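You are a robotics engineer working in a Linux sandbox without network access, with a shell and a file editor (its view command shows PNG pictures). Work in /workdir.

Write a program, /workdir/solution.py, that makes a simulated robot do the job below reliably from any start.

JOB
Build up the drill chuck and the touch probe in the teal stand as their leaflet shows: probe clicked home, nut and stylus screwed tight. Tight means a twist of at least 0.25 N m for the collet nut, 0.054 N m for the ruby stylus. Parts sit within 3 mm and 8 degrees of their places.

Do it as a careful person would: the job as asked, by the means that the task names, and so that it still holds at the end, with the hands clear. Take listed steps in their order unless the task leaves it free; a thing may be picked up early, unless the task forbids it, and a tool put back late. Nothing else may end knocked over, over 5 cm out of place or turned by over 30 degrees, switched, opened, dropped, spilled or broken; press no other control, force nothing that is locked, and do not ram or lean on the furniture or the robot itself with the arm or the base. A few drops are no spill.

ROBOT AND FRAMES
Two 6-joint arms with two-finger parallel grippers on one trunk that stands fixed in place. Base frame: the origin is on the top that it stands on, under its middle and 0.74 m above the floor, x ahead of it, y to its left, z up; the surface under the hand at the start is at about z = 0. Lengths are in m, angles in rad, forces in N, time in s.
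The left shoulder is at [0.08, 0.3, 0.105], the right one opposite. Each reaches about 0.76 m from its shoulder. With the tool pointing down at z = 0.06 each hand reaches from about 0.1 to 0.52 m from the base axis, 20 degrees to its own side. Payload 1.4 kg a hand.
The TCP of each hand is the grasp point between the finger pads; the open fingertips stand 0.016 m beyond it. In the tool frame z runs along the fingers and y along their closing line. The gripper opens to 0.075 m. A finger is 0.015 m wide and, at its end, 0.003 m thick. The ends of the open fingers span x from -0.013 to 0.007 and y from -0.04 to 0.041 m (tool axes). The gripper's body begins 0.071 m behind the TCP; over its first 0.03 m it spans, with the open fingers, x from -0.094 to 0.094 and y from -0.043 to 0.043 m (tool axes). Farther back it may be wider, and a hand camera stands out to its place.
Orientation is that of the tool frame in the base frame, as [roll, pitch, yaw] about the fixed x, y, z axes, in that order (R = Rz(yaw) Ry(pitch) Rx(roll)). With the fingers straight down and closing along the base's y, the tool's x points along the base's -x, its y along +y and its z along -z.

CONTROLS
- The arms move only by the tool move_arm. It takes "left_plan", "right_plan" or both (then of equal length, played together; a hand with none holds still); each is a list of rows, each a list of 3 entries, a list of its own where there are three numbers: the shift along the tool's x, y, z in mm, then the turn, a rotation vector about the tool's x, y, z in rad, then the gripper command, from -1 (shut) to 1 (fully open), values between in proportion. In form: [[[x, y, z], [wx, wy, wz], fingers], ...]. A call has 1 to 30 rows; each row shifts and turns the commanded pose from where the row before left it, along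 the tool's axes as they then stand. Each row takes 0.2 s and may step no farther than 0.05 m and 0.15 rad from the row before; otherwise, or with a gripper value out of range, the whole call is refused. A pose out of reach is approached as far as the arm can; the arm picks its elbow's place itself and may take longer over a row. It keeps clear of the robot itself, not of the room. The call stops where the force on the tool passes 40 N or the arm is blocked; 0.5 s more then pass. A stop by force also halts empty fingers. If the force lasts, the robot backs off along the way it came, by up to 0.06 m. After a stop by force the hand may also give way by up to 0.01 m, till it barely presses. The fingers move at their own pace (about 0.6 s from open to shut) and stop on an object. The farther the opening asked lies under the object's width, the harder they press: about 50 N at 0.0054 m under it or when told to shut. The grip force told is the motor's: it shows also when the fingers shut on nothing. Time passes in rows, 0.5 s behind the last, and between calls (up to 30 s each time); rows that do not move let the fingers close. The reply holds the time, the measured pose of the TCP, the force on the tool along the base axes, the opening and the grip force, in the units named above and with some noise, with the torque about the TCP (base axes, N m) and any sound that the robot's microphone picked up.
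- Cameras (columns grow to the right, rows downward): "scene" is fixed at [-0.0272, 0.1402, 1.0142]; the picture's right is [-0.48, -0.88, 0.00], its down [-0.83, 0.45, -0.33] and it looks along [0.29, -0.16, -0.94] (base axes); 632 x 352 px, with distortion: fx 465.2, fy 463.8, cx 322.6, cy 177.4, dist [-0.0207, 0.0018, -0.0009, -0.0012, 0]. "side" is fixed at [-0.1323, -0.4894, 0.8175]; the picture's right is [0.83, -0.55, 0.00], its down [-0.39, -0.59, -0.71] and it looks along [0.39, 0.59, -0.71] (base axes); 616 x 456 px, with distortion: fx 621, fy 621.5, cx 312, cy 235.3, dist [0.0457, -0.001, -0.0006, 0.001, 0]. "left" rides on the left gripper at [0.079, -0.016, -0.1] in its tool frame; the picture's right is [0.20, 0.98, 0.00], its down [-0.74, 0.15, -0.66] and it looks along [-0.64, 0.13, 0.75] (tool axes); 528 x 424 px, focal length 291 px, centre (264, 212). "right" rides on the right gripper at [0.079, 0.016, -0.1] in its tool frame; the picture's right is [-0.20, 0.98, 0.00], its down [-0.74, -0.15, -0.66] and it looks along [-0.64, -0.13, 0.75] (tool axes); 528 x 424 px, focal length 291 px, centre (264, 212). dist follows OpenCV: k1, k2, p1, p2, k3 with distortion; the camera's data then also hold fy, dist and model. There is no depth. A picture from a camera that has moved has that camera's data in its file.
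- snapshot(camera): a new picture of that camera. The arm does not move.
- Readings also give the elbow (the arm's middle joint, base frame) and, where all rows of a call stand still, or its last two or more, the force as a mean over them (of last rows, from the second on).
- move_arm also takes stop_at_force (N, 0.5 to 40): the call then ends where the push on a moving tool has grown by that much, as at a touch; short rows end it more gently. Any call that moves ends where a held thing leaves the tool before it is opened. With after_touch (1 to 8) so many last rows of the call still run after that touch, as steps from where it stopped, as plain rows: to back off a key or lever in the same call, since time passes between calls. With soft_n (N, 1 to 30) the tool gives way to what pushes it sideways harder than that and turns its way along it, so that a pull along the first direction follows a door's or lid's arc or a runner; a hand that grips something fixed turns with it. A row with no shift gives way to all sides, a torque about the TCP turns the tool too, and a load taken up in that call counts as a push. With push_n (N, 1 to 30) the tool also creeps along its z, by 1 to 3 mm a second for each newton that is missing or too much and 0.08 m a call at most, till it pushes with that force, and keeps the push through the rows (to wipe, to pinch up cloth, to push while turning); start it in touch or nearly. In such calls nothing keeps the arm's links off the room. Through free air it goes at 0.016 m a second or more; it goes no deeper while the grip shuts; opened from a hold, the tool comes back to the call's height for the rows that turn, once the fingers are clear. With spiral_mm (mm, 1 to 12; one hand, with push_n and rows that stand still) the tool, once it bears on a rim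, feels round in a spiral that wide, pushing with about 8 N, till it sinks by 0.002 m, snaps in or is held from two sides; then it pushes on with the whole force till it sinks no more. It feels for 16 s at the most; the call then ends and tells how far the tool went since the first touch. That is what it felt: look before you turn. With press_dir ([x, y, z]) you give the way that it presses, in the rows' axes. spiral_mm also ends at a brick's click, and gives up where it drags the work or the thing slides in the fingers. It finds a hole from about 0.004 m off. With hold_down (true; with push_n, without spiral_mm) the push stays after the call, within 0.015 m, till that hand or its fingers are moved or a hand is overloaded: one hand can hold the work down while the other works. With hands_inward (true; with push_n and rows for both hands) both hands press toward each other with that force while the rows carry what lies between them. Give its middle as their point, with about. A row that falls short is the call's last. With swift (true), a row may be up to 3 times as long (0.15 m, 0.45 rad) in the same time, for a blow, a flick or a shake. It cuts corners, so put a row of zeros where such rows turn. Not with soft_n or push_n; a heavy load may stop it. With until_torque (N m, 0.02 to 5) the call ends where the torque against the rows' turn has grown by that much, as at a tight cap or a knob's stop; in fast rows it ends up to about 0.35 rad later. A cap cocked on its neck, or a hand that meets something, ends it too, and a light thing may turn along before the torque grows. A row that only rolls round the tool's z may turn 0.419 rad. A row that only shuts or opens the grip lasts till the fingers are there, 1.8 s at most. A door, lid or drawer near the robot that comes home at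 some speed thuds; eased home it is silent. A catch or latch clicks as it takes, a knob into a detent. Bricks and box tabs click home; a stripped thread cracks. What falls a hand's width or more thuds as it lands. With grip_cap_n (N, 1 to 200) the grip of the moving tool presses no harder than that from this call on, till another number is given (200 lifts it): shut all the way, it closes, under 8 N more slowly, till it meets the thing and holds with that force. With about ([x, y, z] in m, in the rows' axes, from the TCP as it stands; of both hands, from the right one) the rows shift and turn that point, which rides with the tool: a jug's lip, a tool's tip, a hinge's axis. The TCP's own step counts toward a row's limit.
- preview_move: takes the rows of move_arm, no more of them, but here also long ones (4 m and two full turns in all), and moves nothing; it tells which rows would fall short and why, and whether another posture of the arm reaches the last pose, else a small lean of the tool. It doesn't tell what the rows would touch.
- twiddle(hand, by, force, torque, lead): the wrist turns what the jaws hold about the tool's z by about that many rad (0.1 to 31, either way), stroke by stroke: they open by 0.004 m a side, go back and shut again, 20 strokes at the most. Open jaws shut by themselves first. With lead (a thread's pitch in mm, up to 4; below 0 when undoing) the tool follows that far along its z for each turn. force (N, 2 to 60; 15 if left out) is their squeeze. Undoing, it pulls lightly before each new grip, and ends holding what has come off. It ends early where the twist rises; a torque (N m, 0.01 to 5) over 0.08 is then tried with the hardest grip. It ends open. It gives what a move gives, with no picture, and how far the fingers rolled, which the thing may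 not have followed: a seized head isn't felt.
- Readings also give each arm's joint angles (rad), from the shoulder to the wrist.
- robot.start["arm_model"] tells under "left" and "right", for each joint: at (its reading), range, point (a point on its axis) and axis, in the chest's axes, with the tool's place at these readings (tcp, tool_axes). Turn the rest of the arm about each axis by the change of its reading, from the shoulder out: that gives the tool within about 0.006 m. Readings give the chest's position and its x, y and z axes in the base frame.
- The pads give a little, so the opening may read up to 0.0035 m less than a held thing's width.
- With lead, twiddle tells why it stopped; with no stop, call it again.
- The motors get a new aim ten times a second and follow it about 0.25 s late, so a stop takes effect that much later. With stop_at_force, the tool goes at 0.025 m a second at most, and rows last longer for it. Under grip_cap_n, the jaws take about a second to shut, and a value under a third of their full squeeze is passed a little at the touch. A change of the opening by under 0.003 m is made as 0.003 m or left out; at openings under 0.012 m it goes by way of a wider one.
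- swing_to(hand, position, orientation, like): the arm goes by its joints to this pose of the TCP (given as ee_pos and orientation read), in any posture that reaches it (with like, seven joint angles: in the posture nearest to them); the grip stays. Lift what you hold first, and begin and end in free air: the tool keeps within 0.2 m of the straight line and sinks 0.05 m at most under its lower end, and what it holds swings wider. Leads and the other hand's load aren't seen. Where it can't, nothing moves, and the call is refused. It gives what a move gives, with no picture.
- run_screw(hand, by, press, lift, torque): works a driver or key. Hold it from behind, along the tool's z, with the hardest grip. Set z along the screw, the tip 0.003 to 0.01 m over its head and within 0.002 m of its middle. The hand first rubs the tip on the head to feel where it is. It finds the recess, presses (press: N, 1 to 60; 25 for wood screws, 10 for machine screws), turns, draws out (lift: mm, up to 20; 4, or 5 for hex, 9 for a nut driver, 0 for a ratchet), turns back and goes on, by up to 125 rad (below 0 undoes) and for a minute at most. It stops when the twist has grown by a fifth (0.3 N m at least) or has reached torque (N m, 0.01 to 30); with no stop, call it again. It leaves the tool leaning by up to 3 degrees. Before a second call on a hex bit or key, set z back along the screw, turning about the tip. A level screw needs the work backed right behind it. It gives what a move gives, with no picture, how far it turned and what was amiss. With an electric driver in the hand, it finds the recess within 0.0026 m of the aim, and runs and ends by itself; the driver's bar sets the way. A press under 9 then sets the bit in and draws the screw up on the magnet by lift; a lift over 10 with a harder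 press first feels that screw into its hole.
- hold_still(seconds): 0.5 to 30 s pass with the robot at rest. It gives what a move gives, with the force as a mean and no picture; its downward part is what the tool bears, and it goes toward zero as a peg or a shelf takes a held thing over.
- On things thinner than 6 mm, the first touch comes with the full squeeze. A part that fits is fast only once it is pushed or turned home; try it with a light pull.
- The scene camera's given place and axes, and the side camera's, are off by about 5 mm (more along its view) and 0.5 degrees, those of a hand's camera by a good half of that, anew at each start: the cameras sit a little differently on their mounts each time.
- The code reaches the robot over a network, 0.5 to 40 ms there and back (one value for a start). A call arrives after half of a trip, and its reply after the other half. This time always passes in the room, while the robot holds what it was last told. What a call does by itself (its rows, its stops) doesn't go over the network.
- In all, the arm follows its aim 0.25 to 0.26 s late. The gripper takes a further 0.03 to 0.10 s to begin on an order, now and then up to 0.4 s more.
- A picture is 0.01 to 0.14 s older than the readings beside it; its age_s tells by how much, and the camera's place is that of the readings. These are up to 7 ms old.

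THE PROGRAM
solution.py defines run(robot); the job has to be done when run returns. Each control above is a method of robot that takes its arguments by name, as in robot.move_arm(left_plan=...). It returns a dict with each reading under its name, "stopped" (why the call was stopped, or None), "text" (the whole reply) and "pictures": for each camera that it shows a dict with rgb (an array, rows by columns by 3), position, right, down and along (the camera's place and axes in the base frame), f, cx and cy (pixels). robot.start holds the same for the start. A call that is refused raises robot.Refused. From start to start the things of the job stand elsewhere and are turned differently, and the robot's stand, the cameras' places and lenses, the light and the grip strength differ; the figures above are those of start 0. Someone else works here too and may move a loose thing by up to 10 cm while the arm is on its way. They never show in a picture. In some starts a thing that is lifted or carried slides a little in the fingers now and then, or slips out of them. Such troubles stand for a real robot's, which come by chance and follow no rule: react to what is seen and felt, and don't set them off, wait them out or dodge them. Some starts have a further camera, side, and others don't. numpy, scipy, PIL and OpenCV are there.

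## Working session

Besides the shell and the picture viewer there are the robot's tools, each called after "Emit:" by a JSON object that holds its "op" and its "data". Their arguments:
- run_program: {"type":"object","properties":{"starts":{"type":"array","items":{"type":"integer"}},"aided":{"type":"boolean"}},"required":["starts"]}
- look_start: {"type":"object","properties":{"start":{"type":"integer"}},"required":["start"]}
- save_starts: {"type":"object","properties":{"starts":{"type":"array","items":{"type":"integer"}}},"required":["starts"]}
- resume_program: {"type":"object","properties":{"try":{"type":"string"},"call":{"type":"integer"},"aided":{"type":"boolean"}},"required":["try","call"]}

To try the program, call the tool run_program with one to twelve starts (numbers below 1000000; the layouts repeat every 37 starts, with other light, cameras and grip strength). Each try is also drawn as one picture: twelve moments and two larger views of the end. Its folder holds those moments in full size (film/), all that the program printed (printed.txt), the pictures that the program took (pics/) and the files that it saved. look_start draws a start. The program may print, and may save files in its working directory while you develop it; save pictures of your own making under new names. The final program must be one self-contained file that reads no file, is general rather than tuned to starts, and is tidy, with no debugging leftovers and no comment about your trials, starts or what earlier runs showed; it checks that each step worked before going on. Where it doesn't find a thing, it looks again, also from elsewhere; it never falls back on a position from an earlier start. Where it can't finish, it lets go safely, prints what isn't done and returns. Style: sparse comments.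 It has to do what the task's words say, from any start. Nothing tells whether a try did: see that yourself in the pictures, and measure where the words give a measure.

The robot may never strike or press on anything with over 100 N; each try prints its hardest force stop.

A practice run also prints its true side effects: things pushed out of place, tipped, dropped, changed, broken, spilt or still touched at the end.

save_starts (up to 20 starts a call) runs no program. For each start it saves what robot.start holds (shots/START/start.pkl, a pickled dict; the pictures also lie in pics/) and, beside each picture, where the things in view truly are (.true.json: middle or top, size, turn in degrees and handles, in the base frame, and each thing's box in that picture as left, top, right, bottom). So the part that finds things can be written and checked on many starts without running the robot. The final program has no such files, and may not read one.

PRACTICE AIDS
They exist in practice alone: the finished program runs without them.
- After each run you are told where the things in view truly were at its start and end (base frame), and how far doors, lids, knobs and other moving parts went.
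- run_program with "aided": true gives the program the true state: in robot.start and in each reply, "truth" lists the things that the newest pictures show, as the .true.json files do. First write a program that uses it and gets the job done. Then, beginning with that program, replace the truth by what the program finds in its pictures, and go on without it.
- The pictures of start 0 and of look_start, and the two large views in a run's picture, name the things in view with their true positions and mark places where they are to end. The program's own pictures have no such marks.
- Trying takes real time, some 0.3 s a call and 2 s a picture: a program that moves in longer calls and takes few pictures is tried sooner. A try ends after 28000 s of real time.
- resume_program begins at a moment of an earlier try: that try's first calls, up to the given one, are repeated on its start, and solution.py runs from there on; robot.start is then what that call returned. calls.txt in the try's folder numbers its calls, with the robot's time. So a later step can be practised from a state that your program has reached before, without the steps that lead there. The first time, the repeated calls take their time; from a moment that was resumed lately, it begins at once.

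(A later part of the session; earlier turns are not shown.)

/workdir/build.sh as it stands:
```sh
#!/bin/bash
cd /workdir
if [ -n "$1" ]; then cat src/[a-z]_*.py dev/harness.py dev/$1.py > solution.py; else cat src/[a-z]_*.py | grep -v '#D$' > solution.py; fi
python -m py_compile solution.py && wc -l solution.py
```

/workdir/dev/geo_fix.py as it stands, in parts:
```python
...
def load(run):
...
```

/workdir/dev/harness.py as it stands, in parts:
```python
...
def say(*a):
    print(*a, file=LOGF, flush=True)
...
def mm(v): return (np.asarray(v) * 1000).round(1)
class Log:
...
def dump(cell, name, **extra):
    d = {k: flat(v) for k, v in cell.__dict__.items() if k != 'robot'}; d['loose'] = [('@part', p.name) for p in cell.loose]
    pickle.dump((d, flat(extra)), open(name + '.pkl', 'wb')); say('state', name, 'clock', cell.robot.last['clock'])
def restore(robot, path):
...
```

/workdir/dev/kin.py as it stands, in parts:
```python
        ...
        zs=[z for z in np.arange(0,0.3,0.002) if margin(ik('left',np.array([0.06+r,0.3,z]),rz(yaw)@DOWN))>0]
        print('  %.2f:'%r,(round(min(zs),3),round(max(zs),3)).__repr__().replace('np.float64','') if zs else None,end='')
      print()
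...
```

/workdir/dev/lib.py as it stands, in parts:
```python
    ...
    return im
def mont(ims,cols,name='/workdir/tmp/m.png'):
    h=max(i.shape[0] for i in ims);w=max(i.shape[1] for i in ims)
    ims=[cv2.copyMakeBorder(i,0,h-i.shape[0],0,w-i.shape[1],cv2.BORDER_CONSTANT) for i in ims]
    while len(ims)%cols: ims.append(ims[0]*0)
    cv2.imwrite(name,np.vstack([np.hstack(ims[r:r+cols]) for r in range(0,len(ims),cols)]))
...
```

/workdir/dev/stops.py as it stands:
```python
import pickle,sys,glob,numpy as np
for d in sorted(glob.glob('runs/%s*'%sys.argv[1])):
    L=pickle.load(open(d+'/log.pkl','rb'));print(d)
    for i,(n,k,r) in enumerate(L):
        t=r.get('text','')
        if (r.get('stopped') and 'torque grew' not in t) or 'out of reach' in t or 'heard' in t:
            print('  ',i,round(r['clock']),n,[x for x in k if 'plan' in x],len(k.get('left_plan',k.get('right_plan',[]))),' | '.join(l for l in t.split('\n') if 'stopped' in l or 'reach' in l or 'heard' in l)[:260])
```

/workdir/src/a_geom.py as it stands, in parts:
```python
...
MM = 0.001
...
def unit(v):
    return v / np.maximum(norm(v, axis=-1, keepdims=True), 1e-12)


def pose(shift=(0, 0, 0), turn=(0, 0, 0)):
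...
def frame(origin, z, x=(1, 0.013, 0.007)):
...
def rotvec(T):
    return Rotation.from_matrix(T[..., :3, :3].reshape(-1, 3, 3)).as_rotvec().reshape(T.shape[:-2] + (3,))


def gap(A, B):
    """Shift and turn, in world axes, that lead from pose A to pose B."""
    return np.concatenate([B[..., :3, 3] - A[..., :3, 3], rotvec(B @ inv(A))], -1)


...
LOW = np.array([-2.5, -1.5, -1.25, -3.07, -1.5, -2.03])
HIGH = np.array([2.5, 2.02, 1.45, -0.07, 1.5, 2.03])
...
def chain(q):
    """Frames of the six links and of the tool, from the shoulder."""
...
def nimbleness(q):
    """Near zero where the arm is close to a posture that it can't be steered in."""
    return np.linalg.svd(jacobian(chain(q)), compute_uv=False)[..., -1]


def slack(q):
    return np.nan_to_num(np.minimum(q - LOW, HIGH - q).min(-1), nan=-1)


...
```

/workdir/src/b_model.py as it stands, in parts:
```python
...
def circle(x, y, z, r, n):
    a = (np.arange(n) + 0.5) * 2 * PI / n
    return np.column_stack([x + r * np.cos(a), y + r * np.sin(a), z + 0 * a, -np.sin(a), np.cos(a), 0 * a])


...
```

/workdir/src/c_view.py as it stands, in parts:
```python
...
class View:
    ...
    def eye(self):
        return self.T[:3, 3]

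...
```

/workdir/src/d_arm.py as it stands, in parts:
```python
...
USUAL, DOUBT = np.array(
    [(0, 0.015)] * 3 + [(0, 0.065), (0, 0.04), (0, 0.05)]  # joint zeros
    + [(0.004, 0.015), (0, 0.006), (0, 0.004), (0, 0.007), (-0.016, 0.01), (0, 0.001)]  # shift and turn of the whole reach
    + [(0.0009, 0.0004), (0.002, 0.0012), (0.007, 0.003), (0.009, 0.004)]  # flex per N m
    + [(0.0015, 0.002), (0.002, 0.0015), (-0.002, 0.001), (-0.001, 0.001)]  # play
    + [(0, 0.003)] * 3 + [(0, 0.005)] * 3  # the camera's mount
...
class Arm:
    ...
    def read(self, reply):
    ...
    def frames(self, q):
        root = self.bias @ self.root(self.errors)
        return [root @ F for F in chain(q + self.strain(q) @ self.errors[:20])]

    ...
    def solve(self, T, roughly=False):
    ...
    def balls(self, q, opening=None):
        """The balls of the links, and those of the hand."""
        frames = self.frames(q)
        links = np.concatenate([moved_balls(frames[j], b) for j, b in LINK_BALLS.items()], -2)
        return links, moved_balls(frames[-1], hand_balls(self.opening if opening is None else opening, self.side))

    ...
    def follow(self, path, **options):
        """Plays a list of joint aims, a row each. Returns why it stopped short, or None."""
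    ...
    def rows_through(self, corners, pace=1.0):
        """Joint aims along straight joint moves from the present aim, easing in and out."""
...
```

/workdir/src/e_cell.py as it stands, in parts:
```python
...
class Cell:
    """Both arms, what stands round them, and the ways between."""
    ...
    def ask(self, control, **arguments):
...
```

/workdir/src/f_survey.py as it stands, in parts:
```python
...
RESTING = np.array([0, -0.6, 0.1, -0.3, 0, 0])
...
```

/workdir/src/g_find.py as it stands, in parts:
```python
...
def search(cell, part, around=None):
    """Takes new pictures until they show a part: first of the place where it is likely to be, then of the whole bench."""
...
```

```bash
cd /workdir && python dev/stops.py 030; python dev/stops.py 027; grep -h TROUBLE runs/030*/dev.txt runs/027*/dev.txt; tail -qn1 runs/030*/dev.txt runs/027*/dev.txt
```

```text
runs/030_start10
   674 983 move_arm ['left_plan'] 3 heard: snap
runs/030_start13
   249 404 move_arm ['left_plan'] 30 stopped in row 7 (left hand): the held thing left the tool; the commanded pose is now the measured one
   831 1213 move_arm ['right_plan'] 3 stopped in row 3 (right hand): the arm was blocked; the commanded pose is now the measured one
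   859 1253 move_arm ['left_plan'] 3 heard: snap
runs/030_start20
   192 328 move_arm ['right_plan'] 2 right hand out of reach, approached as far as the arm can: row 2 (row 2: the arm would meet the robot's body; short by 0.005 m and 0.0 rad)
   193 329 move_arm ['right_plan'] 1 right hand out of reach, approached as far as the arm can: row 1 (row 1: the arm would meet the robot's body; short by 0.006 m and 0.0 rad)
   194 329 move_arm ['right_plan'] 1 right hand out of reach, approached as far as the arm can: row 1 (row 1: the arm would meet the robot's body; short by 0.006 m and 0.0 rad)
   195 330 move_arm ['right_plan'] 1 right hand out of reach, approached as far as the arm can: row 1 (row 1: the arm would meet the robot's body; short by 0.006 m and 0.0 rad)
   196 331 move_arm ['right_plan'] 2 right hand out of reach, approached as far as the arm can: row 1 (row 1: the arm would meet the robot's body; short by 0.007 m and 0.0 rad)
   197 332 move_arm ['right_plan'] 1 right hand out of reach, approached as far as the arm can: row 1 (row 1: the arm would meet the robot's body; short by 0.014 m and 0.0 rad)
   198 332 move_arm ['right_plan'] 1 right hand out of reach, approached as far as the arm can: row 1 (row 1: the arm would meet the robot's body; short by 0.013 m and 0.0 rad)
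   199 333 move_arm ['right_plan'] 1 right hand out of reach, approached as far as the arm can: row 1 (row 1: the arm would meet the robot's body; short by 0.014 m and 0.0 rad)
   201 335 move_arm ['right_plan'] 2 stopped in row 2 (right hand): the held thing left the tool; the commanded pose is now the measured one
   310 490 move_arm ['left_plan'] 4 stopped in row 4 (left hand): the force on the tool passed its limit at 40 N (the readings are from after the stop); the commanded pose is now the measured one
   738 1077 move_arm ['left_plan'] 25 left hand out of reach, approached as far as the arm can: row 10 (row 10: the arm can't take that pose from this posture; short by 0.009 m and 0.035 rad)
   788 1158 move_arm ['left_plan'] 3 heard: snap
   843 1229 move_arm ['right_plan'] 7 heard: thud
runs/030_start9
runs/027_start19
   111 259 move_arm ['left_plan'] 2 left hand out of reach, approached as far as the arm can: row 1 (row 1: the arm would meet the robot's body; short by 0.006 m and 0.0 rad)
   112 260 move_arm ['left_plan'] 1 left hand out of reach, approached as far as the arm can: row 1 (row 1: the arm would meet the robot's body; short by 0.011 m and 0.0 rad)
   113 260 move_arm ['left_plan'] 1 left hand out of reach, approached as far as the arm can: row 1 (row 1: the arm would meet the robot's body; short by 0.011 m and 0.0 rad)
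   114 261 move_arm ['left_plan'] 1 left hand out of reach, approached as far as the arm can: row 1 (row 1: the arm would meet the robot's body; short by 0.011 m and 0.0 rad)
   115 262 move_arm ['left_plan'] 3 left hand out of reach, approached as far as the arm can: row 1 (row 1: the arm would meet the robot's body; short by 0.006 m and 0.0 rad)
   116 263 move_arm ['left_plan'] 2 left hand out of reach, approached as far as the arm can: row 1 (row 1: the arm would meet the robot's body; short by 0.01 m and 0.0 rad)
   117 263 move_arm ['left_plan'] 2 left hand out of reach, approached as far as the arm can: row 1 (row 1: the arm would meet the robot's body; short by 0.009 m and 0.0 rad)
   118 264 move_arm ['left_plan'] 2 left hand out of reach, approached as far as the arm can: row 1 (row 1: the arm would meet the robot's body; short by 0.01 m and 0.0 rad)
   125 276 move_arm ['left_plan'] 30 stopped in row 10 (left hand): the held thing left the tool; the commanded pose is now the measured one
   875 1248 move_arm ['right_plan'] 3 stopped in row 3 (right hand): the arm was blocked; the commanded pose is now the measured one
   877 1251 move_arm ['right_plan'] 7 heard: snap | stopped in row 7 (right hand): the arm was blocked; the commanded pose is now the measured one
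   879 1253 move_arm ['right_plan'] 8 right hand out of reach, approached as far as the arm can: row 6 (row 6: the arm would meet the robot's body; short by 0.012 m and 0.035 rad) | stopped in row 7 (right hand): the arm was blocked; the commanded pose is now the measured one
   881 1255 move_arm ['right_plan'] 9 right hand out of reach, approached as far as the arm can: row 6 (row 6: the arm would meet the robot's body; short by 0.013 m and 0.052 rad) | stopped in row 7 (right hand): the arm was blocked; the commanded pose is now the measured one
   883 1258 move_arm ['right_plan'] 11 right hand out of reach, approached as far as the arm can: row 7 (row 7: the arm would meet the robot's body; short by 0.024 m and 0.087 rad) | stopped in row 8 (right hand): the arm was blocked; the commanded pose is now the measured one
   1083 1588 move_arm ['right_plan'] 1 stopped in row 1 (right hand): the held thing left the tool; the commanded pose is now the measured one
   1098 1621 move_arm ['right_plan'] 22 stopped in row 22 (right hand): the held thing left the tool; the commanded pose is now the measured one
   1099 1621 move_arm ['right_plan'] 1 stopped in row 1 (right hand): the held thing left the tool; the commanded pose is now the measured one
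   1171 1756 move_arm ['right_plan'] 22 stopped in row 21 (right hand): the held thing left the tool; the commanded pose is now the measured one
   1224 1845 move_arm ['right_plan'] 22 stopped in row 18 (right hand): the held thing left the tool; the commanded pose is now the measured one
   1285 1950 move_arm ['right_plan'] 1 stopped in row 1 (right hand): the held thing left the tool; the commanded pose is now the measured one
runs/027_start4
   762 1065 move_arm ['left_plan'] 2 heard: snap
   766 1068 move_arm ['left_plan'] 2 stopped in row 2 (left hand): the arm was blocked; the commanded pose is now the measured one
   1083 1646 move_arm ['right_plan'] 24 stopped in row 18 (right hand): the held thing left the tool; the commanded pose is now the measured one
runs/027_start7
   63 168 move_arm ['left_plan'] 3 left hand out of reach, approached as far as the arm can: row 1 (row 1: the arm would meet the robot's body; short by 0.005 m and 0.0 rad)
   64 168 move_arm ['left_plan'] 2 left hand out of reach, approached as far as the arm can: row 1 (row 1: the arm would meet the robot's body; short by 0.008 m and 0.0 rad)
   65 169 move_arm ['left_plan'] 2 left hand out of reach, approached as far as the arm can: row 1 (row 1: the arm would meet the robot's body; short by 0.009 m and 0.0 rad)
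   66 170 move_arm ['left_plan'] 2 left hand out of reach, approached as far as the arm can: row 1 (row 1: the arm would meet the robot's body; short by 0.009 m and 0.0 rad)
   67 171 move_arm ['left_plan'] 4 left hand out of reach, approached as far as the arm can: row 1 (row 1: the arm would meet the robot's body; short by 0.008 m and 0.0 rad)
   68 171 move_arm ['left_plan'] 2 left hand out of reach, approached as far as the arm can: row 1 (row 1: the arm would meet the robot's body; short by 0.014 m and 0.0 rad)
   69 172 move_arm ['left_plan'] 2 left hand out of reach, approached as far as the arm can: row 1 (row 1: the arm would meet the robot's body; short by 0.015 m and 0.0 rad)
   70 173 move_arm ['left_plan'] 2 left hand out of reach, approached as far as the arm can: row 1 (row 1: the arm would meet the robot's body; short by 0.015 m and 0.0 rad)
   71 174 move_arm ['left_plan'] 5 left hand out of reach, approached as far as the arm can: row 1 (row 1: the arm would meet the robot's body; short by 0.008 m and 0.0 rad)
   72 174 move_arm ['left_plan'] 3 left hand out of reach, approached as far as the arm can: row 1 (row 1: the arm would meet the robot's body; short by 0.013 m and 0.0 rad)
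   73 175 move_arm ['left_plan'] 3 left hand out of reach, approached as far as the arm can: row 1 (row 1: the arm would meet the robot's body; short by 0.013 m and 0.0 rad)
   74 176 move_arm ['left_plan'] 3 left hand out of reach, approached as far as the arm can: row 1 (row 1: the arm would meet the robot's body; short by 0.013 m and 0.0 rad)
   75 176 move_arm ['left_plan'] 6 left hand out of reach, approached as far as the arm can: row 1 (row 1: the arm would meet the robot's body; short by 0.008 m and 0.0 rad)
   76 177 move_arm ['left_plan'] 3 left hand out of reach, approached as far as the arm can: row 1 (row 1: the arm would meet the robot's body; short by 0.016 m and 0.0 rad)
   77 178 move_arm ['left_plan'] 3 left hand out of reach, approached as far as the arm can: row 1 (row 1: the arm would meet the robot's body; short by 0.016 m and 0.0 rad)
   78 179 move_arm ['left_plan'] 3 left hand out of reach, approached as far as the arm can: row 1 (row 1: the arm would meet the robot's body; short by 0.015 m and 0.0 rad)
   1156 1376 move_arm ['left_plan'] 2 heard: snap
   1352 1699 move_arm ['left_plan'] 24 stopped in row 24 (left hand): the held thing left the tool; the commanded pose is now the measured one
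   1532 2036 move_arm ['left_plan'] 1 stopped in row 1 (left hand): the held thing left the tool; the commanded pose is now the measured one
TROUBLE shank 404.3 the shank slipped out of the fingers
TROUBLE collet 606.9 the collet isn't where it was
TROUBLE shank 334.8 the shank slipped out of the fingers
TROUBLE probe 1076.6 the left arm was stopped on its way: out of reach
TROUBLE stylus 1261.0 the stylus isn't on its seat
TROUBLE chuck 347.9 the chuck isn't home
TROUBLE shank 453.6 the fingers missed the shank
TROUBLE shank 506.1 the fingers missed the shank
TROUBLE shank 559.5 the fingers missed the shank
TROUBLE shank 613.6 the fingers missed the shank
TROUBLE shank 677.3 the fingers missed the shank
TROUBLE shank 727.9 the fingers missed the shank
TROUBLE shank 777.4 the fingers missed the shank
TROUBLE shank 834.9 the fingers missed the shank
TROUBLE chuck 276.4 the chuck slipped out of the fingers
TROUBLE drill 565.2 the drill isn't home
TROUBLE chuck 179.8 the fingers missed the chuck
END 1317.8 895 949
END 1581.6 1103 1225
END 1852.3 1282 1392
END 843.4 454 530
END 1981.1 1305 2460
END 1752.6 1145 2120
END 2060.1 1543 2902
```

```bash
cd /workdir && cat > dev/body.py <<'EOF'
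exec(open('/workdir/dev/lib.py').read())
import re
cell,ex=restore(None,'/workdir/runs/030_start20/before_chuck.pkl')
cell.robot_pose=np.eye(4)
for a in cell.arms: a.errors=0*USUAL;a.bias=np.eye(4);a.load=None
def info(r,name):
    arm=cell.arms[name=='right'];arm.read(r)
    links,hand=arm.balls(arm.q)
    out=[]
    for nm,b in (('link',links[5:]),('hand',hand)):
        d=np.hypot(b[:,0],b[:,1])-b[:,3];i=d.argmin();out.append((nm,'axis',mm(d[i]),mm(b[i])))
        for y in (.3,-.3):
            d=np.hypot(b[:,0]-.06,b[:,1]-y)-b[:,3];i=d.argmin()
            if d[i]<.13 and b[i,2]<.22: out.append((nm,'base%+.1f'%y,mm(d[i]),mm(b[i])))
    return mm(r[name+'_ee_pos']),arm.q.round(2),out
for d in sorted(glob.glob('/workdir/runs/0[12-9]*/log.pkl')):
    try: L=pickle.load(open(d,'rb'))
    except Exception as e: continue
    last=-9
    for i,(n,k,r) in enumerate(L):
        t=r.get('text','')
        m=re.search(r'(left|right) hand out of reach.*?meet the robot',t)
        if m and n=='move_arm':
            if i>last+3: print(d.split('/')[-2],i,m.group(1),*info(r,m.group(1)),'other',mm(r[('left' if m.group(1)=='right' else 'right')+'_ee_pos']))
            last=i
EOF
python dev/body.py 2>&1 | sed 's/np.float64//g; s/array//g' | cut -c1-420
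```

```text
027_start19 111 left [ 87.  101.8  47.3] [-2.05 -0.35  1.02 -0.62  0.48 -1.88] [('link', 'axis', (72.9), ([-38.6, 108.2, 172.9,  42. ])), ('hand', 'axis', (79.2), ([35. , 88. , 89.3, 15.5])), ('hand', 'base+0.3', (93.9), ([ 39.1, 192.6,  69.7,  15.5]))] other [ 212.8 -428.7  293.9]
027_start19 879 right [254.  -28.1 136.7] [ 1.14 -0.54  1.21 -2.03 -0.42 -0.11] [('link', 'axis', (143.8), ([ 142.8, -118.8,  270.3,   42. ])), ('hand', 'axis', (155.2), ([149.3, -93.6,  75.3,  21. ]))] other [334.5  61.6 164.8]
027_start7 63 left [ 57.4 151.4  65.2] [-2.2  -0.1   0.77 -0.37  0.41 -0.5 ] [('link', 'axis', (88.2), ([-92.3,  91.8, 174.2,  42. ])), ('hand', 'axis', (68.4), ([-20.9,  81.2,  88.9,  15.5])), ('hand', 'base+0.3', (78.4), ([ 68.6, 201. , 193.4,  21. ]))] other [ 213.9 -427.9  293.7]
030_start20 192 right [117.1 180.2  54. ] [ 1.26  0.43  0.27 -1.42  0.42 -0.73] [('link', 'axis', (105.0), ([142.9, -45.5, 305.1,  45. ])), ('hand', 'axis', (71.6), ([ 60.9,  69.7, 114.4,  21. ])), ('hand', 'base+0.3', (102.8), ([103.5, 204.7,  62.7,   2. ]))] other [213.8 429.1 294.9]
```

```bash
cd /workdir && cat > dev/x5.py <<'EOF'
def run(robot):
    r=Log(robot);cell=Cell(r)
    for arm in cell.arms: arm.follow(arm.rows_through([arm.q - [0, 0.3, 0, 0, 0, 0]]))
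    for arm,h in zip(cell.arms,(0.55,-0.55)): arm.follow(arm.rows_through([RESTING + [h, 0, 0, 0, 0, 0]]))
    cell.ask('hold_still',seconds=.5)
    rng=np.random.default_rng(1);out=[]
    for arm in cell.arms:
        arm.errors=0*USUAL
        n=0
        while n<150:
            q=rng.uniform(LOW+.1,HIGH-.1)
            links,hand=arm.balls(q);b=np.vstack([links[5:],hand]);T=arm.frames(q)[-1]
            if (b[:,2]-b[:,3]).min()<0 or T[2,3]>.25 or T[2,2]>0 or nimbleness(q)<.06: continue
            d0=(np.hypot(b[:,0],b[:,1])-b[:,3]).min()
            d1=(np.hypot(b[:,0]-.06,b[:,1]+.3*arm.side)-b[:,3])[b[:,2]<.25].min(initial=1)
            d2=(np.hypot(hand[:,0]-.06,hand[:,1]-.3*arm.side)-hand[:,3])[hand[:,2]<.25].min(initial=1)
            if not (d0<.04 if n<90 else d1<.05 and d0>.1 if n<115 else d2<.05): continue
            t=np.r_[np.linspace(0,.5,6)[:-1],np.linspace(.5,1,26)]
            path=arm.command+t[:,None]*(q-arm.command)
            if nimbleness(path).min()<.05: continue
            P=chain(path)[-1];steps=inv(P[:-1])@P[1:]
            rows=[[(s[:3,3]/MM).tolist(),w.tolist(),1.0] for s,w in zip(steps,rotvec(steps))]
            n+=1
            try: rep=r.preview_move(**{arm.name+'_plan':rows})
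            except robot.Refused as e: say('refused',e);continue
            out.append((arm.name,path,rep['text']))
            if n<4: say(rep['text'])
    pickle.dump(out,open('prev.pkl','wb'))
EOF
./build.sh x5
```

```text
2030 solution.py
```

Emit:
{"op": "run_program", "data": {"starts": [0]}}

```text
start 0: the program ran to its end; ended at 938 s after 305 calls; force stops 0; side effects: none; picture: runs/031_start0/film.png
truly, at the start (base frame, m): collet chuck middle [0.347, 0.047, 0.022], turned 165.0 degrees; gold collet middle [0.127, 0.047, 0.016], turned -58.0 degrees; twist drill middle [0.199, -0.14, 0.052], turned -90.0 degrees; probe shank middle [0.409, 0.224, 0.018], turned 171.0 degrees; collet nut middle [0.271, -0.085, 0.032], turned -100.0 degrees; touch probe middle [0.38, 0.127, 0.02], turned 4.0 degrees; ruby stylus middle [0.261, -0.14, 0.047], turned -90.0 degrees; aluminium billet middle [0.301, -0.3, 0.018], turned -2.0 degrees; brass wedge middle [0.303, -0.219, 0.016], turned -87.0 degrees; leaflet middle [0.514, -0.48, 0.133], turned -90.0 degrees; fixed jaw middle [0.21, -0.302, 0.011], turned -92.0 degrees; sliding jaw middle [0.21, -0.238, 0.011], turned -92.0 degrees; leaflet middle [0.53, 0.072, 0.133], turned -90.0 degrees; aluminium billet middle [0.301, -0.66, 0.018], turned 2.0 degrees; fixed jaw middle [0.21, -0.658, 0.011], turned 92.0 degrees
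truly, at the end (base frame, m): collet chuck middle [0.347, 0.047, 0.022], turned 165.0 degrees; gold collet middle [0.127, 0.047, 0.016], turned -58.0 degrees; twist drill middle [0.199, -0.14, 0.052], turned -90.0 degrees; probe shank middle [0.409, 0.224, 0.018], turned 171.0 degrees; collet nut middle [0.271, -0.085, 0.032], turned -100.0 degrees; touch probe middle [0.38, 0.127, 0.02], turned 4.0 degrees; ruby stylus middle [0.261, -0.14, 0.047], turned -90.0 degrees; fixed jaw middle [0.21, -0.302, 0.011], turned -92.0 degrees; aluminium billet middle [0.301, -0.3, 0.018], turned -2.0 degrees; sliding jaw middle [0.21, -0.238, 0.011], turned -92.0 degrees; brass wedge middle [0.303, -0.219, 0.016], turned -87.0 degrees; leaflet middle [0.514, -0.48, 0.133], turned -90.0 degrees; fixed jaw middle [0.21, -0.658, 0.011], turned 92.0 degrees; aluminium billet middle [0.301, -0.66, 0.018], turned 2.0 degrees; sliding jaw middle [0.21, -0.722, 0.011], turned 92.0 degrees
```

```bash
cd /workdir && head -c 2500 runs/031_start0/dev.txt; cat > dev/body2.py <<'EOF'
exec(open('/workdir/dev/lib.py').read())
import re
cell,ex=restore(None,'/workdir/runs/030_start20/before_chuck.pkl')
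cell.robot_pose=np.eye(4)
for a in cell.arms: a.errors=0*USUAL;a.bias=np.eye(4);a.load=None;a.opening=.075
out=pickle.load(open('/workdir/runs/031_start0/prev.pkl','rb'))
from collections import Counter
print(Counter(re.sub(r'[\d.]+','#',x) for _,_,t in out for x in re.findall(r'\(row \d+: ([^;]*)',t)[:1]))
EOF
python dev/body2.py
```

```text
every row is in reach
every row is in reach
every row is in reach
right hand would fall short: row 21, 22, 23, 24, 25, 26, 27, 28, 29, 30 (row 21: the arm would meet the robot's body; short by 0.017 m and 0.035 rad; no clear posture reaches the last pose from here)
right hand would fall short: row 26, 27, 28, 29, 30 (row 26: the arm would meet the robot's body; short by 0.009 m and 0.087 rad; no clear posture reaches the last pose from here; it does with the tool turned by [0.157, -0.157, 0.14] rad about the base axes)
right hand would fall short: row 25, 26, 27, 28, 29, 30 (row 25: the arm would meet the robot's body; short by 0.005 m and 0.017 rad; no clear posture reaches the last pose from here)
Counter({"the arm would meet the robot's body": 142, 'the arm would meet the other arm': 78})
```

```bash
cd /workdir && cat >> dev/body2.py <<'EOF'
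rows=[]
for name,path,t in out:
    arm=cell.arms[name=='right']
    m=re.search(r'\(row (\d+): the arm would meet the robot.s body; short by ([\d.]+) m and ([\d.]+) rad',t)
    if m:
        i=int(m.group(1));T=chain(path[i-1:i+1])[-1];g=gap(T[0],T[1])
        f=1-np.clip(float(m.group(2))/max(norm(g[:3]),1e-4),0,1)
        q=path[i-1]+f*(path[i]-path[i-1]);kind='B'
    elif 'every row' in t: q=path[-1];kind='ok'
    else: continue
    links,hand=arm.balls(q);b=np.vstack([links[5:],hand])
    d0=np.hypot(b[:,0],b[:,1])-b[:,3];i0=d0.argmin()
    d1=np.where(b[:,2]<.25,np.hypot(b[:,0]-.06,b[:,1]+.3*arm.side)-b[:,3],1);i1=d1.argmin()
    d2=np.where(hand[:,2]<.25,np.hypot(hand[:,0]-.06,hand[:,1]-.3*arm.side)-hand[:,3],1);i2=d2.argmin()
    rows.append((kind,name[0],d0[i0],b[i0],i0-len(links[5:]),d1[i1],b[i1],d2[i2],hand[i2],q))
pickle.dump(rows,open('/workdir/tmp/body.pkl','wb'))
for r in sorted([r for r in rows if r[0]=='B'],key=lambda r:r[2])[::2]:
    print(r[0],r[1],'axis',round(r[2]*1000),mm(r[3]).round().astype(int),r[4],'otherbase',round(r[5]*1000),'own',round(r[7]*1000),mm(r[8]).round().astype(int) if r[7]<.09 else '')
print('ok own:',sorted(round(r[7]*1000) for r in rows if r[0]=='ok'))
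print('ok axis:',sorted(round(r[2]*1000) for r in rows if r[0]=='ok'))
EOF
python dev/body2.py
```

```text
Counter({"the arm would meet the robot's body": 142, 'the arm would meet the other arm': 78})
B l axis -38 [ -3   2 318  42] -2 otherbase 257 own 162 
B l axis -36 [ -2  -6 251  42] -2 otherbase 211 own 192 
B r axis -34 [ -4   7 252  42] -2 otherbase 224 own 180 
B r axis -30 [ 12   6 272  43] -4 otherbase 85 own 364 
B l axis -27 [-12  11 391  43] -4 otherbase 153 own 242 
B l axis -26 [ -4  12 308  38] -1 otherbase 218 own 208 
B l axis -24 [ -6  17 272  42] -2 otherbase 295 own 126 
B r axis -23 [ 21   0 316  44] -5 otherbase 153 own 202 
B r axis -22 [ -3  -9 331  32] 99 otherbase 165 own 284 
B l axis -21 [  0   9 305  31] 97 otherbase 210 own 236 
B r axis -19 [ 22  13 273  45] -6 otherbase 92 own 289 
B l axis -18 [ 19  15 254  42] -3 otherbase 71 own 327 
B l axis -16 [ 25  -6 226  42] -3 otherbase 76 own 347 
B r axis -14 [  1   0 221  15] 94 otherbase 215 own 249 
B l axis -13 [  0  -2 216  16] 73 otherbase 203 own 200 
B l axis -11 [ -4   2 310  15] 78 otherbase 234 own 268 
B r axis -10 [  5  -2 312  15] 90 otherbase 224 own 209 
B l axis -9 [ -5  -2 231  15] 80 otherbase 252 own 211 
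B l axis -8 [ 11  -8 170  21] 108 otherbase 143 own 290 
B l axis -7 [  2   8 194  16] 70 otherbase 299 own 158 
B r axis -5 [  1  10 194  16] 37 otherbase 221 own 197 
B l axis -5 [  2 -10 357  16] 32 otherbase 304 own 168 
B r axis -4 [  9   7 188  15] 94 otherbase 208 own 207 
B l axis -4 [ -2  -3 219   7] 60 otherbase 227 own 187 
B r axis -3 [ 42  -3 327  45] -6 otherbase 121 own 291 
B r axis -3 [  4   0 196   7] 22 otherbase 283 own 186 
B l axis -1 [ 13   4 230  15] 91 otherbase 239 own 209 
B l axis 2 [  5  16 266  15] 77 otherbase 308 own 101 
B l axis 2 [  8 -22 168  21] 108 otherbase 129 own 300 
B l axis 5 [ 11  23 153  21] 108 otherbase 209 own 260 
B l axis 5 [  3   6 155   2] 3 otherbase 238 own 231 
B l axis 7 [-10   0 227   4] 49 otherbase 292 own 149 
B l axis 10 [ 10   6 134   2] 3 otherbase 227 own 236 
B r axis 11 [ 23 -13 199  16] 70 otherbase 300 own 158 
B r axis 14 [ 19  22 124  16] 75 otherbase 140 own 309 
B r axis 14 [ 14   7 121   2] 2 otherbase 175 own 218 
B l axis 16 [-36  -7 305  21] 108 otherbase 132 own 380 
B r axis 19 [ 35  -3 109  16] 32 otherbase 289 own 122 
B r axis 21 [  6 -63 228  42] -2 otherbase 325 own 52 [  77 -229  149   21]
B r axis 23 [ 25   3 103   2] 41 otherbase 199 own 262 
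B r axis 27 [ 42  -6 114  16] 37 otherbase 252 own 197 
B r axis 29 [ 26  42 118  20] 100 otherbase 116 own 263 
B r axis 35 [ 80  -2 330  45] -6 otherbase 50 own 389 
B r axis 50 [ 57 -22  59  12] 66 otherbase 278 own 128 
B r axis 61 [ 65 -80 162  42] -2 otherbase 337 own 56 [  95 -238  115   16]
B r axis 74 [ -27 -123  255   52] -10 otherbase 410 own 20 [  80 -336  166   21]
B r axis 77 [  64 -100  195   42] -2 otherbase 358 own 57 [  22 -238  122   16]
B l axis 79 [ 26 129 283  52] -10 otherbase 443 own 62 [ 93 376 125  21]
B r axis 107 [  77 -127  297   42] -2 otherbase 407 own -9 [  72 -299  200   21]
B r axis 108 [ -52 -141  266   42] -2 otherbase 463 own 41 [  63 -238  153   21]
B r axis 117 [152 -64 320  48] -9 otherbase 51 own 440 
B l axis 127 [ 76 121 146  16] 32 otherbase 406 own 53 [ 80 235 131  16]
B l axis 129 [-45 175 295  52] -10 otherbase 477 own -5 [ 68 313 189  21]
B l axis 149 [-79 185 277  52] -10 otherbase 468 own 14 [ 95 307 171  21]
B r axis 158 [ -43 -206  315   52] -10 otherbase 497 own 42 [  25 -352  173   21]
B r axis 164 [ 105 -188  328   52] -10 otherbase 636 own 54 [  11 -350  135   16]
B r axis 170 [  38 -219  348   52] -10 otherbase 648 own 55 [  93 -362  141   16]
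B r axis 174 [  64 -217  348   52] -10 otherbase 616 own 32 [  21 -336  184   21]
B r axis 188 [ -49 -235  324   52] -10 otherbase 638 own 39 [  72 -358  169   21]
B r axis 191 [ -18 -242  342   52] -10 otherbase 609 own 15 [  82 -329  188   21]
B l axis 195 [110 221 343  52] -10 otherbase 648 own 48 [ 55 369 139  21]
B l axis 199 [ 63 243 358  52] -10 otherbase 640 own 55 [106 354 131  16]
B l axis 210 [164 196 332  46] -7 otherbase 415 own 52 [114 294  58   2]
B l axis 218 [174 156 173  16] 73 otherbase 434 own 43 [119 275 147  21]
B l axis 227 [-10 278 352  52] -10 otherbase 517 own 18 [ 98 308 193  21]
B r axis 229 [  60 -275  365   52] -10 otherbase 647 own 65 [   4 -366  200   21]
B l axis 237 [ 90 242 163  21] 108 otherbase 473 own 45 [ 90 242 163  21]
B r axis 247 [ -49 -295  335   52] -10 otherbase 553 own 54 [ 129 -308  139   16]
B l axis 253 [ 68 298 369  52] -10 otherbase 531 own 43 [108 258 191  21]
B l axis 259 [ 46 302 368  47] -8 otherbase 562 own 56 [128 323 119  16]
B l axis 273 [ 78 315 369  52] -10 otherbase 642 own 51 [ 96 362 198  21]
ok own: [4, 16, 20, 20, 21, 24, 24, 26, 34, 36, 41, 42, 43, 43, 45, 45, 88, 112, 121, 122, 128, 135, 137, 139, 142, 148, 158, 166, 175, 176, 177, 178, 184, 184, 191, 195, 199, 204, 208, 221, 245, 254, 264, 268, 275, 277, 285, 287, 289, 289, 291, 296, 303, 317, 324, 340, 352, 360, 366, 389, 393, 405, 405, 425, 425, 436, 443, 449, 450, 456, 459, 461, 462, 468, 472, 474, 485, 487, 488, 521]
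ok axis: [-39, -32, -29, -24, -23, -11, -11, -11, -7, -7, -6, -5, -4, -2, 0, 4, 7, 10, 11, 11, 14, 14, 15, 17, 18, 19, 20, 20, 21, 21, 24, 25, 28, 29, 29, 33, 33, 33, 34, 34, 35, 35, 39, 40, 81, 83, 95, 100, 101, 104, 106, 106, 107, 107, 108, 108, 109, 109, 110, 111, 112, 114, 115, 115, 115, 118, 118, 120, 120, 121, 130, 133, 139, 146, 166, 172, 177, 220, 243, 251]
```

```bash
cd /workdir && cat > dev/body3.py <<'EOF'
exec(open('/workdir/dev/lib.py').read())
cell,ex=restore(None,'/workdir/runs/030_start20/before_chuck.pkl')
cell.robot_pose=np.eye(4)
for a in cell.arms: a.errors=0*USUAL;a.bias=np.eye(4);a.load=None;a.opening=.075
rows=pickle.load(open('/workdir/tmp/body.pkl','rb'))
from scipy.optimize import minimize
def balls(r):
    arm=cell.arms[r[1]=='r'];l,h=arm.balls(r[9]);return np.vstack([l[5:],h])
B=[balls(r) for r in rows if r[0]=='B' and r[7]>.08 and r[5]>.08];O=[balls(r) for r in rows if r[0]=='ok']
def d(b,p): return (np.linalg.norm(np.c_[b[:,0]-p[0],np.maximum(abs(b[:,1])-p[2],0),np.maximum(b[:,2]-p[1],0)],axis=1)-b[:,3])
for p0 in ([0,.1,0.001],[0,.05,.05],[0,.1,.2]):
    res=minimize(lambda p:np.abs(np.array([d(b,p).min() for b in B])-p[3]).mean(),p0+[.05],method='Nelder-Mead');p=res.x
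    print(mm(p),mm(res.fun));print(np.sort(mm([d(b,p).min() for b in B])).round().astype(int));print(np.sort(mm([d(b,p).min() for b in O])).round().astype(int)[:20])
for b in B[:25]:
    i=d(b,p).argmin();print(i-12,mm(b[i]).round(),mm(d(b,p)[i]))
EOF
python dev/body3.py
```

```text
[ -0.2 230.9   0.6   4.3] 13.0
[-25 -23 -22 -20 -15 -14 -14 -13 -12 -12 -10 -10  -9  -8  -7  -7  -6  -5  -4  -4  -4  -4  -4  -3  -2  -2  -2  -1  -1  -1   0   1   2   2   2   3   3   4   4   4   4   4   4   5   6   6   6   7   7
   8  10  10  10  11  12  13  13  14  14  14  15  15  16  20  20  22  23  23  23  24  25  27  29  29  34  37  38  41  47  48  50  54]
[-7 -7 -5 -3 -1  6  6  7 10 11 15 15 16 18 19 19 19 20 20 26]
[ -102.2    24.3 -1245.3  1250.7] 7.6
[1227 1230 1232 1233 1234 1234 1236 1238 1238 1239 1240 1240 1240 1240 1241 1241 1242 1242 1243 1244 1244 1244 1244 1245 1245 1246 1246 1246 1246 1247 1247 1247 1247 1248 1248 1248 1248 1249 1249
 1250 1251 1251 1251 1251 1251 1252 1252 1252 1252 1253 1254 1254 1254 1254 1255 1255 1255 1255 1256 1256 1257 1258 1258 1258 1258 1259 1259 1260 1260 1260 1261 1261 1261 1261 1262 1262 1262 1262
 1262 1263 1265 1278]
[1239 1243 1244 1246 1248 1248 1249 1249 1251 1251 1251 1252 1253 1254 1254 1254 1254 1255 1255 1256]
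[  5.5 246.3 131.8 -14.1] 8.9
[-42 -39 -38 -36 -36 -36 -34 -32 -32 -32 -29 -28 -28 -25 -24 -20 -20 -19 -19 -19 -18 -18 -18 -17 -17 -16 -16 -16 -16 -16 -15 -15 -15 -15 -15 -15 -15 -14 -14 -14 -14 -14 -14 -14 -14 -14 -14 -14 -14
 -13 -13 -13 -13 -13 -13 -13 -13 -11  -8  -8  -8  -7  -6  -6  -5  -4  -4  -4  -4  -3  -3  -2  -2   2   5   6   6   8  11  17  25  37]
[-42 -33 -30 -28 -24 -18 -17 -17 -16 -15 -15 -14 -13 -13 -12 -12 -11 -11 -10 -10]
108 [ 11.  23. 153.  21.] -15.9
96 [ -0.  80. 247.  30.] -24.1
108 [ 37. -28. 102.  21.] 10.8
108 [ 10.  89. 108.  21.] -16.1
-3 [  7. -87. 253.  42.] -35.6
65 [  9.  -1. 236.   9.] -5.1
108 [  8. -22. 168.  21.] -18.2
7 [  6.   9. 157.   2.] -2.5
72 [  5.   9. 247.  16.] -14.5
12 [   6. -107.  217.    4.] -4.3
-2 [ -6.  17. 272.  42.] -14.1
98 [ 18.  -0. 254.  31.] -16.7
75 [-16.  61. 250.  16.] 5.8
99 [  2.  35. 245.  32.] -27.9
74 [  4.   7. 205.  16.] -13.7
45 [  6. -49. 190.   2.] -1.9
98 [ 14.  49. 256.  31.] -18.9
92 [  5. -40. 227.  15.] -14.1
85 [   8. -130.  221.   15.] -13.1
64 [  6.   4. 224.   9.] -8.2
-2 [ 14. -87. 273.  42.] -13.8
72 [  4.  -6. 198.  16.] -13.4
74 [  6.  38. 161.  16.] -15.3
27 [  7. -46. 163.   9.] -7.4
76 [  5. 116. 160.  15.] -14.1
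```

```bash
cd /workdir && cat > dev/x5.py <<'EOF'
def run(robot):
    r=Log(robot);cell=Cell(r)
    for arm in cell.arms: arm.follow(arm.rows_through([arm.q - [0, 0.3, 0, 0, 0, 0]]))
    for arm,h in zip(cell.arms,(0.55,-0.55)): arm.follow(arm.rows_through([RESTING + [h, 0, 0, 0, 0, 0]]))
    cell.ask('hold_still',seconds=.5)
    rng=np.random.default_rng(1);out=[]
    for arm in cell.arms:
        arm.errors=0*USUAL
        n=0
        while n<260:
            p=rng.uniform([-.06,-.25,.0],[.2,.25,.0]);z=unit(rng.normal(size=3)*.45-Z)
            T=frame(p,z,rng.normal(size=3))
            qs=arm.solve(pose(np.linspace(.13,0.01,21)[:,None]*Z)@T)
            if slack(qs).min()<.03 or nimbleness(qs).min()<.05: continue
            path=np.vstack([np.linspace(arm.command,qs[0],10)[:-1],qs])
            links,hand=arm.balls(path[:10]);b=np.concatenate([links[:,5:],hand],1)
            if (np.hypot(b[...,0],b[...,1])-b[...,3]).min()<.02: continue
            if nimbleness(path).min()<.04: continue
            P=chain(path)[-1];steps=inv(P[:-1])@P[1:]
            rows=[[(s[:3,3]/MM).tolist(),w.tolist(),1.0] for s,w in zip(steps,rotvec(steps))]
            n+=1
            try: rep=r.preview_move(**{arm.name+'_plan':rows})
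            except robot.Refused as e: say('refused',e);continue
            out.append((arm.name,path,rep['text']))
    pickle.dump(out,open('prev.pkl','wb'))
EOF
./build.sh x5
```

```text
2027 solution.py
```

Emit:
{"op": "run_program", "data": {"starts": [0], "aided": true}}

```text
start 0: the program ran to its end; ended at 28 s after 525 calls; force stops 0; side effects: none; picture: runs/032_start0/film.png
truly, at the start (base frame, m): collet chuck middle [0.347, 0.047, 0.022], turned 165.0 degrees; gold collet middle [0.127, 0.047, 0.016], turned -58.0 degrees; twist drill middle [0.199, -0.14, 0.052], turned -90.0 degrees; probe shank middle [0.409, 0.224, 0.018], turned 171.0 degrees; collet nut middle [0.271, -0.085, 0.032], turned -100.0 degrees; touch probe middle [0.38, 0.127, 0.02], turned 4.0 degrees; ruby stylus middle [0.261, -0.14, 0.047], turned -90.0 degrees; aluminium billet middle [0.301, -0.3, 0.018], turned -2.0 degrees; brass wedge middle [0.303, -0.219, 0.016], turned -87.0 degrees; leaflet middle [0.514, -0.48, 0.133], turned -90.0 degrees; fixed jaw middle [0.21, -0.302, 0.011], turned -92.0 degrees; sliding jaw middle [0.21, -0.238, 0.011], turned -92.0 degrees; leaflet middle [0.53, 0.072, 0.133], turned -90.0 degrees; aluminium billet middle [0.301, -0.66, 0.018], turned 2.0 degrees; fixed jaw middle [0.21, -0.658, 0.011], turned 92.0 degrees
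truly, at the end (base frame, m): collet chuck middle [0.347, 0.047, 0.022], turned 165.0 degrees; gold collet middle [0.127, 0.047, 0.016], turned -58.0 degrees; twist drill middle [0.199, -0.14, 0.052], turned -90.0 degrees; probe shank middle [0.409, 0.224, 0.018], turned 171.0 degrees; collet nut middle [0.271, -0.085, 0.032], turned -100.0 degrees; touch probe middle [0.38, 0.127, 0.02], turned 4.0 degrees; ruby stylus middle [0.261, -0.14, 0.047], turned -90.0 degrees; fixed jaw middle [0.21, -0.302, 0.011], turned -92.0 degrees; aluminium billet middle [0.301, -0.3, 0.018], turned -2.0 degrees; sliding jaw middle [0.21, -0.238, 0.011], turned -92.0 degrees; brass wedge middle [0.303, -0.219, 0.016], turned -87.0 degrees; leaflet middle [0.514, -0.48, 0.133], turned -90.0 degrees; fixed jaw middle [0.21, -0.658, 0.011], turned 92.0 degrees; aluminium billet middle [0.301, -0.66, 0.018], turned 2.0 degrees; sliding jaw middle [0.21, -0.722, 0.011], turned 92.0 degrees
```

```bash
cd /workdir && cat > dev/body4.py <<'EOF'
exec(open('/workdir/dev/lib.py').read())
import re
cell,ex=restore(None,'/workdir/runs/030_start20/before_chuck.pkl')
cell.robot_pose=np.eye(4)
for a in cell.arms: a.errors=0*USUAL;a.bias=np.eye(4);a.load=None;a.opening=.075
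out=pickle.load(open('/workdir/runs/032_start0/prev.pkl','rb'))
from collections import Counter
print(Counter(re.sub(r'[\d.]+','#',x) for _,_,t in out for x in re.findall(r'\(row \d+: ([^;]*)',t)[:1] or ['ok']))
S=[]
for name,path,t in out:
    arm=cell.arms[name=='right']
    m=re.search(r'\(row (\d+): the arm would meet the robot.s body; short by ([\d.]+) m and ([\d.]+) rad',t)
    if m:
        i=int(m.group(1))
        if i<11: continue
        f=1-float(m.group(2))/.006;q=path[i-1]+f*(path[i]-path[i-1]);S.append((1,name,q))
    elif 'every row' in t: S.append((0,name,path[-1]))
pickle.dump(S,open('/workdir/tmp/body2.pkl','wb'))
im=np.full((700,1200,3),255,np.uint8)
for k,name,q in S:
    arm=cell.arms[name=='right'];T=arm.frames(q)[-1];x,y,z=T[:3,3]
    c=(int(600-y*2200),int(520-x*2200))
    if k: cv2.putText(im,'%d'%(z*1000),c,0,.45,(0,0,220),1)
    else: cv2.circle(im,c,3,(0,160,0),-1)
cv2.circle(im,(600,520),int(.057*2200),(0,0,0))
cv2.imwrite('/workdir/tmp/m.png',im)
EOF
python dev/body4.py
```

```text
Counter({'ok': 334, "the arm would meet the robot's body": 179, 'the arm would meet the other arm': 7})
```

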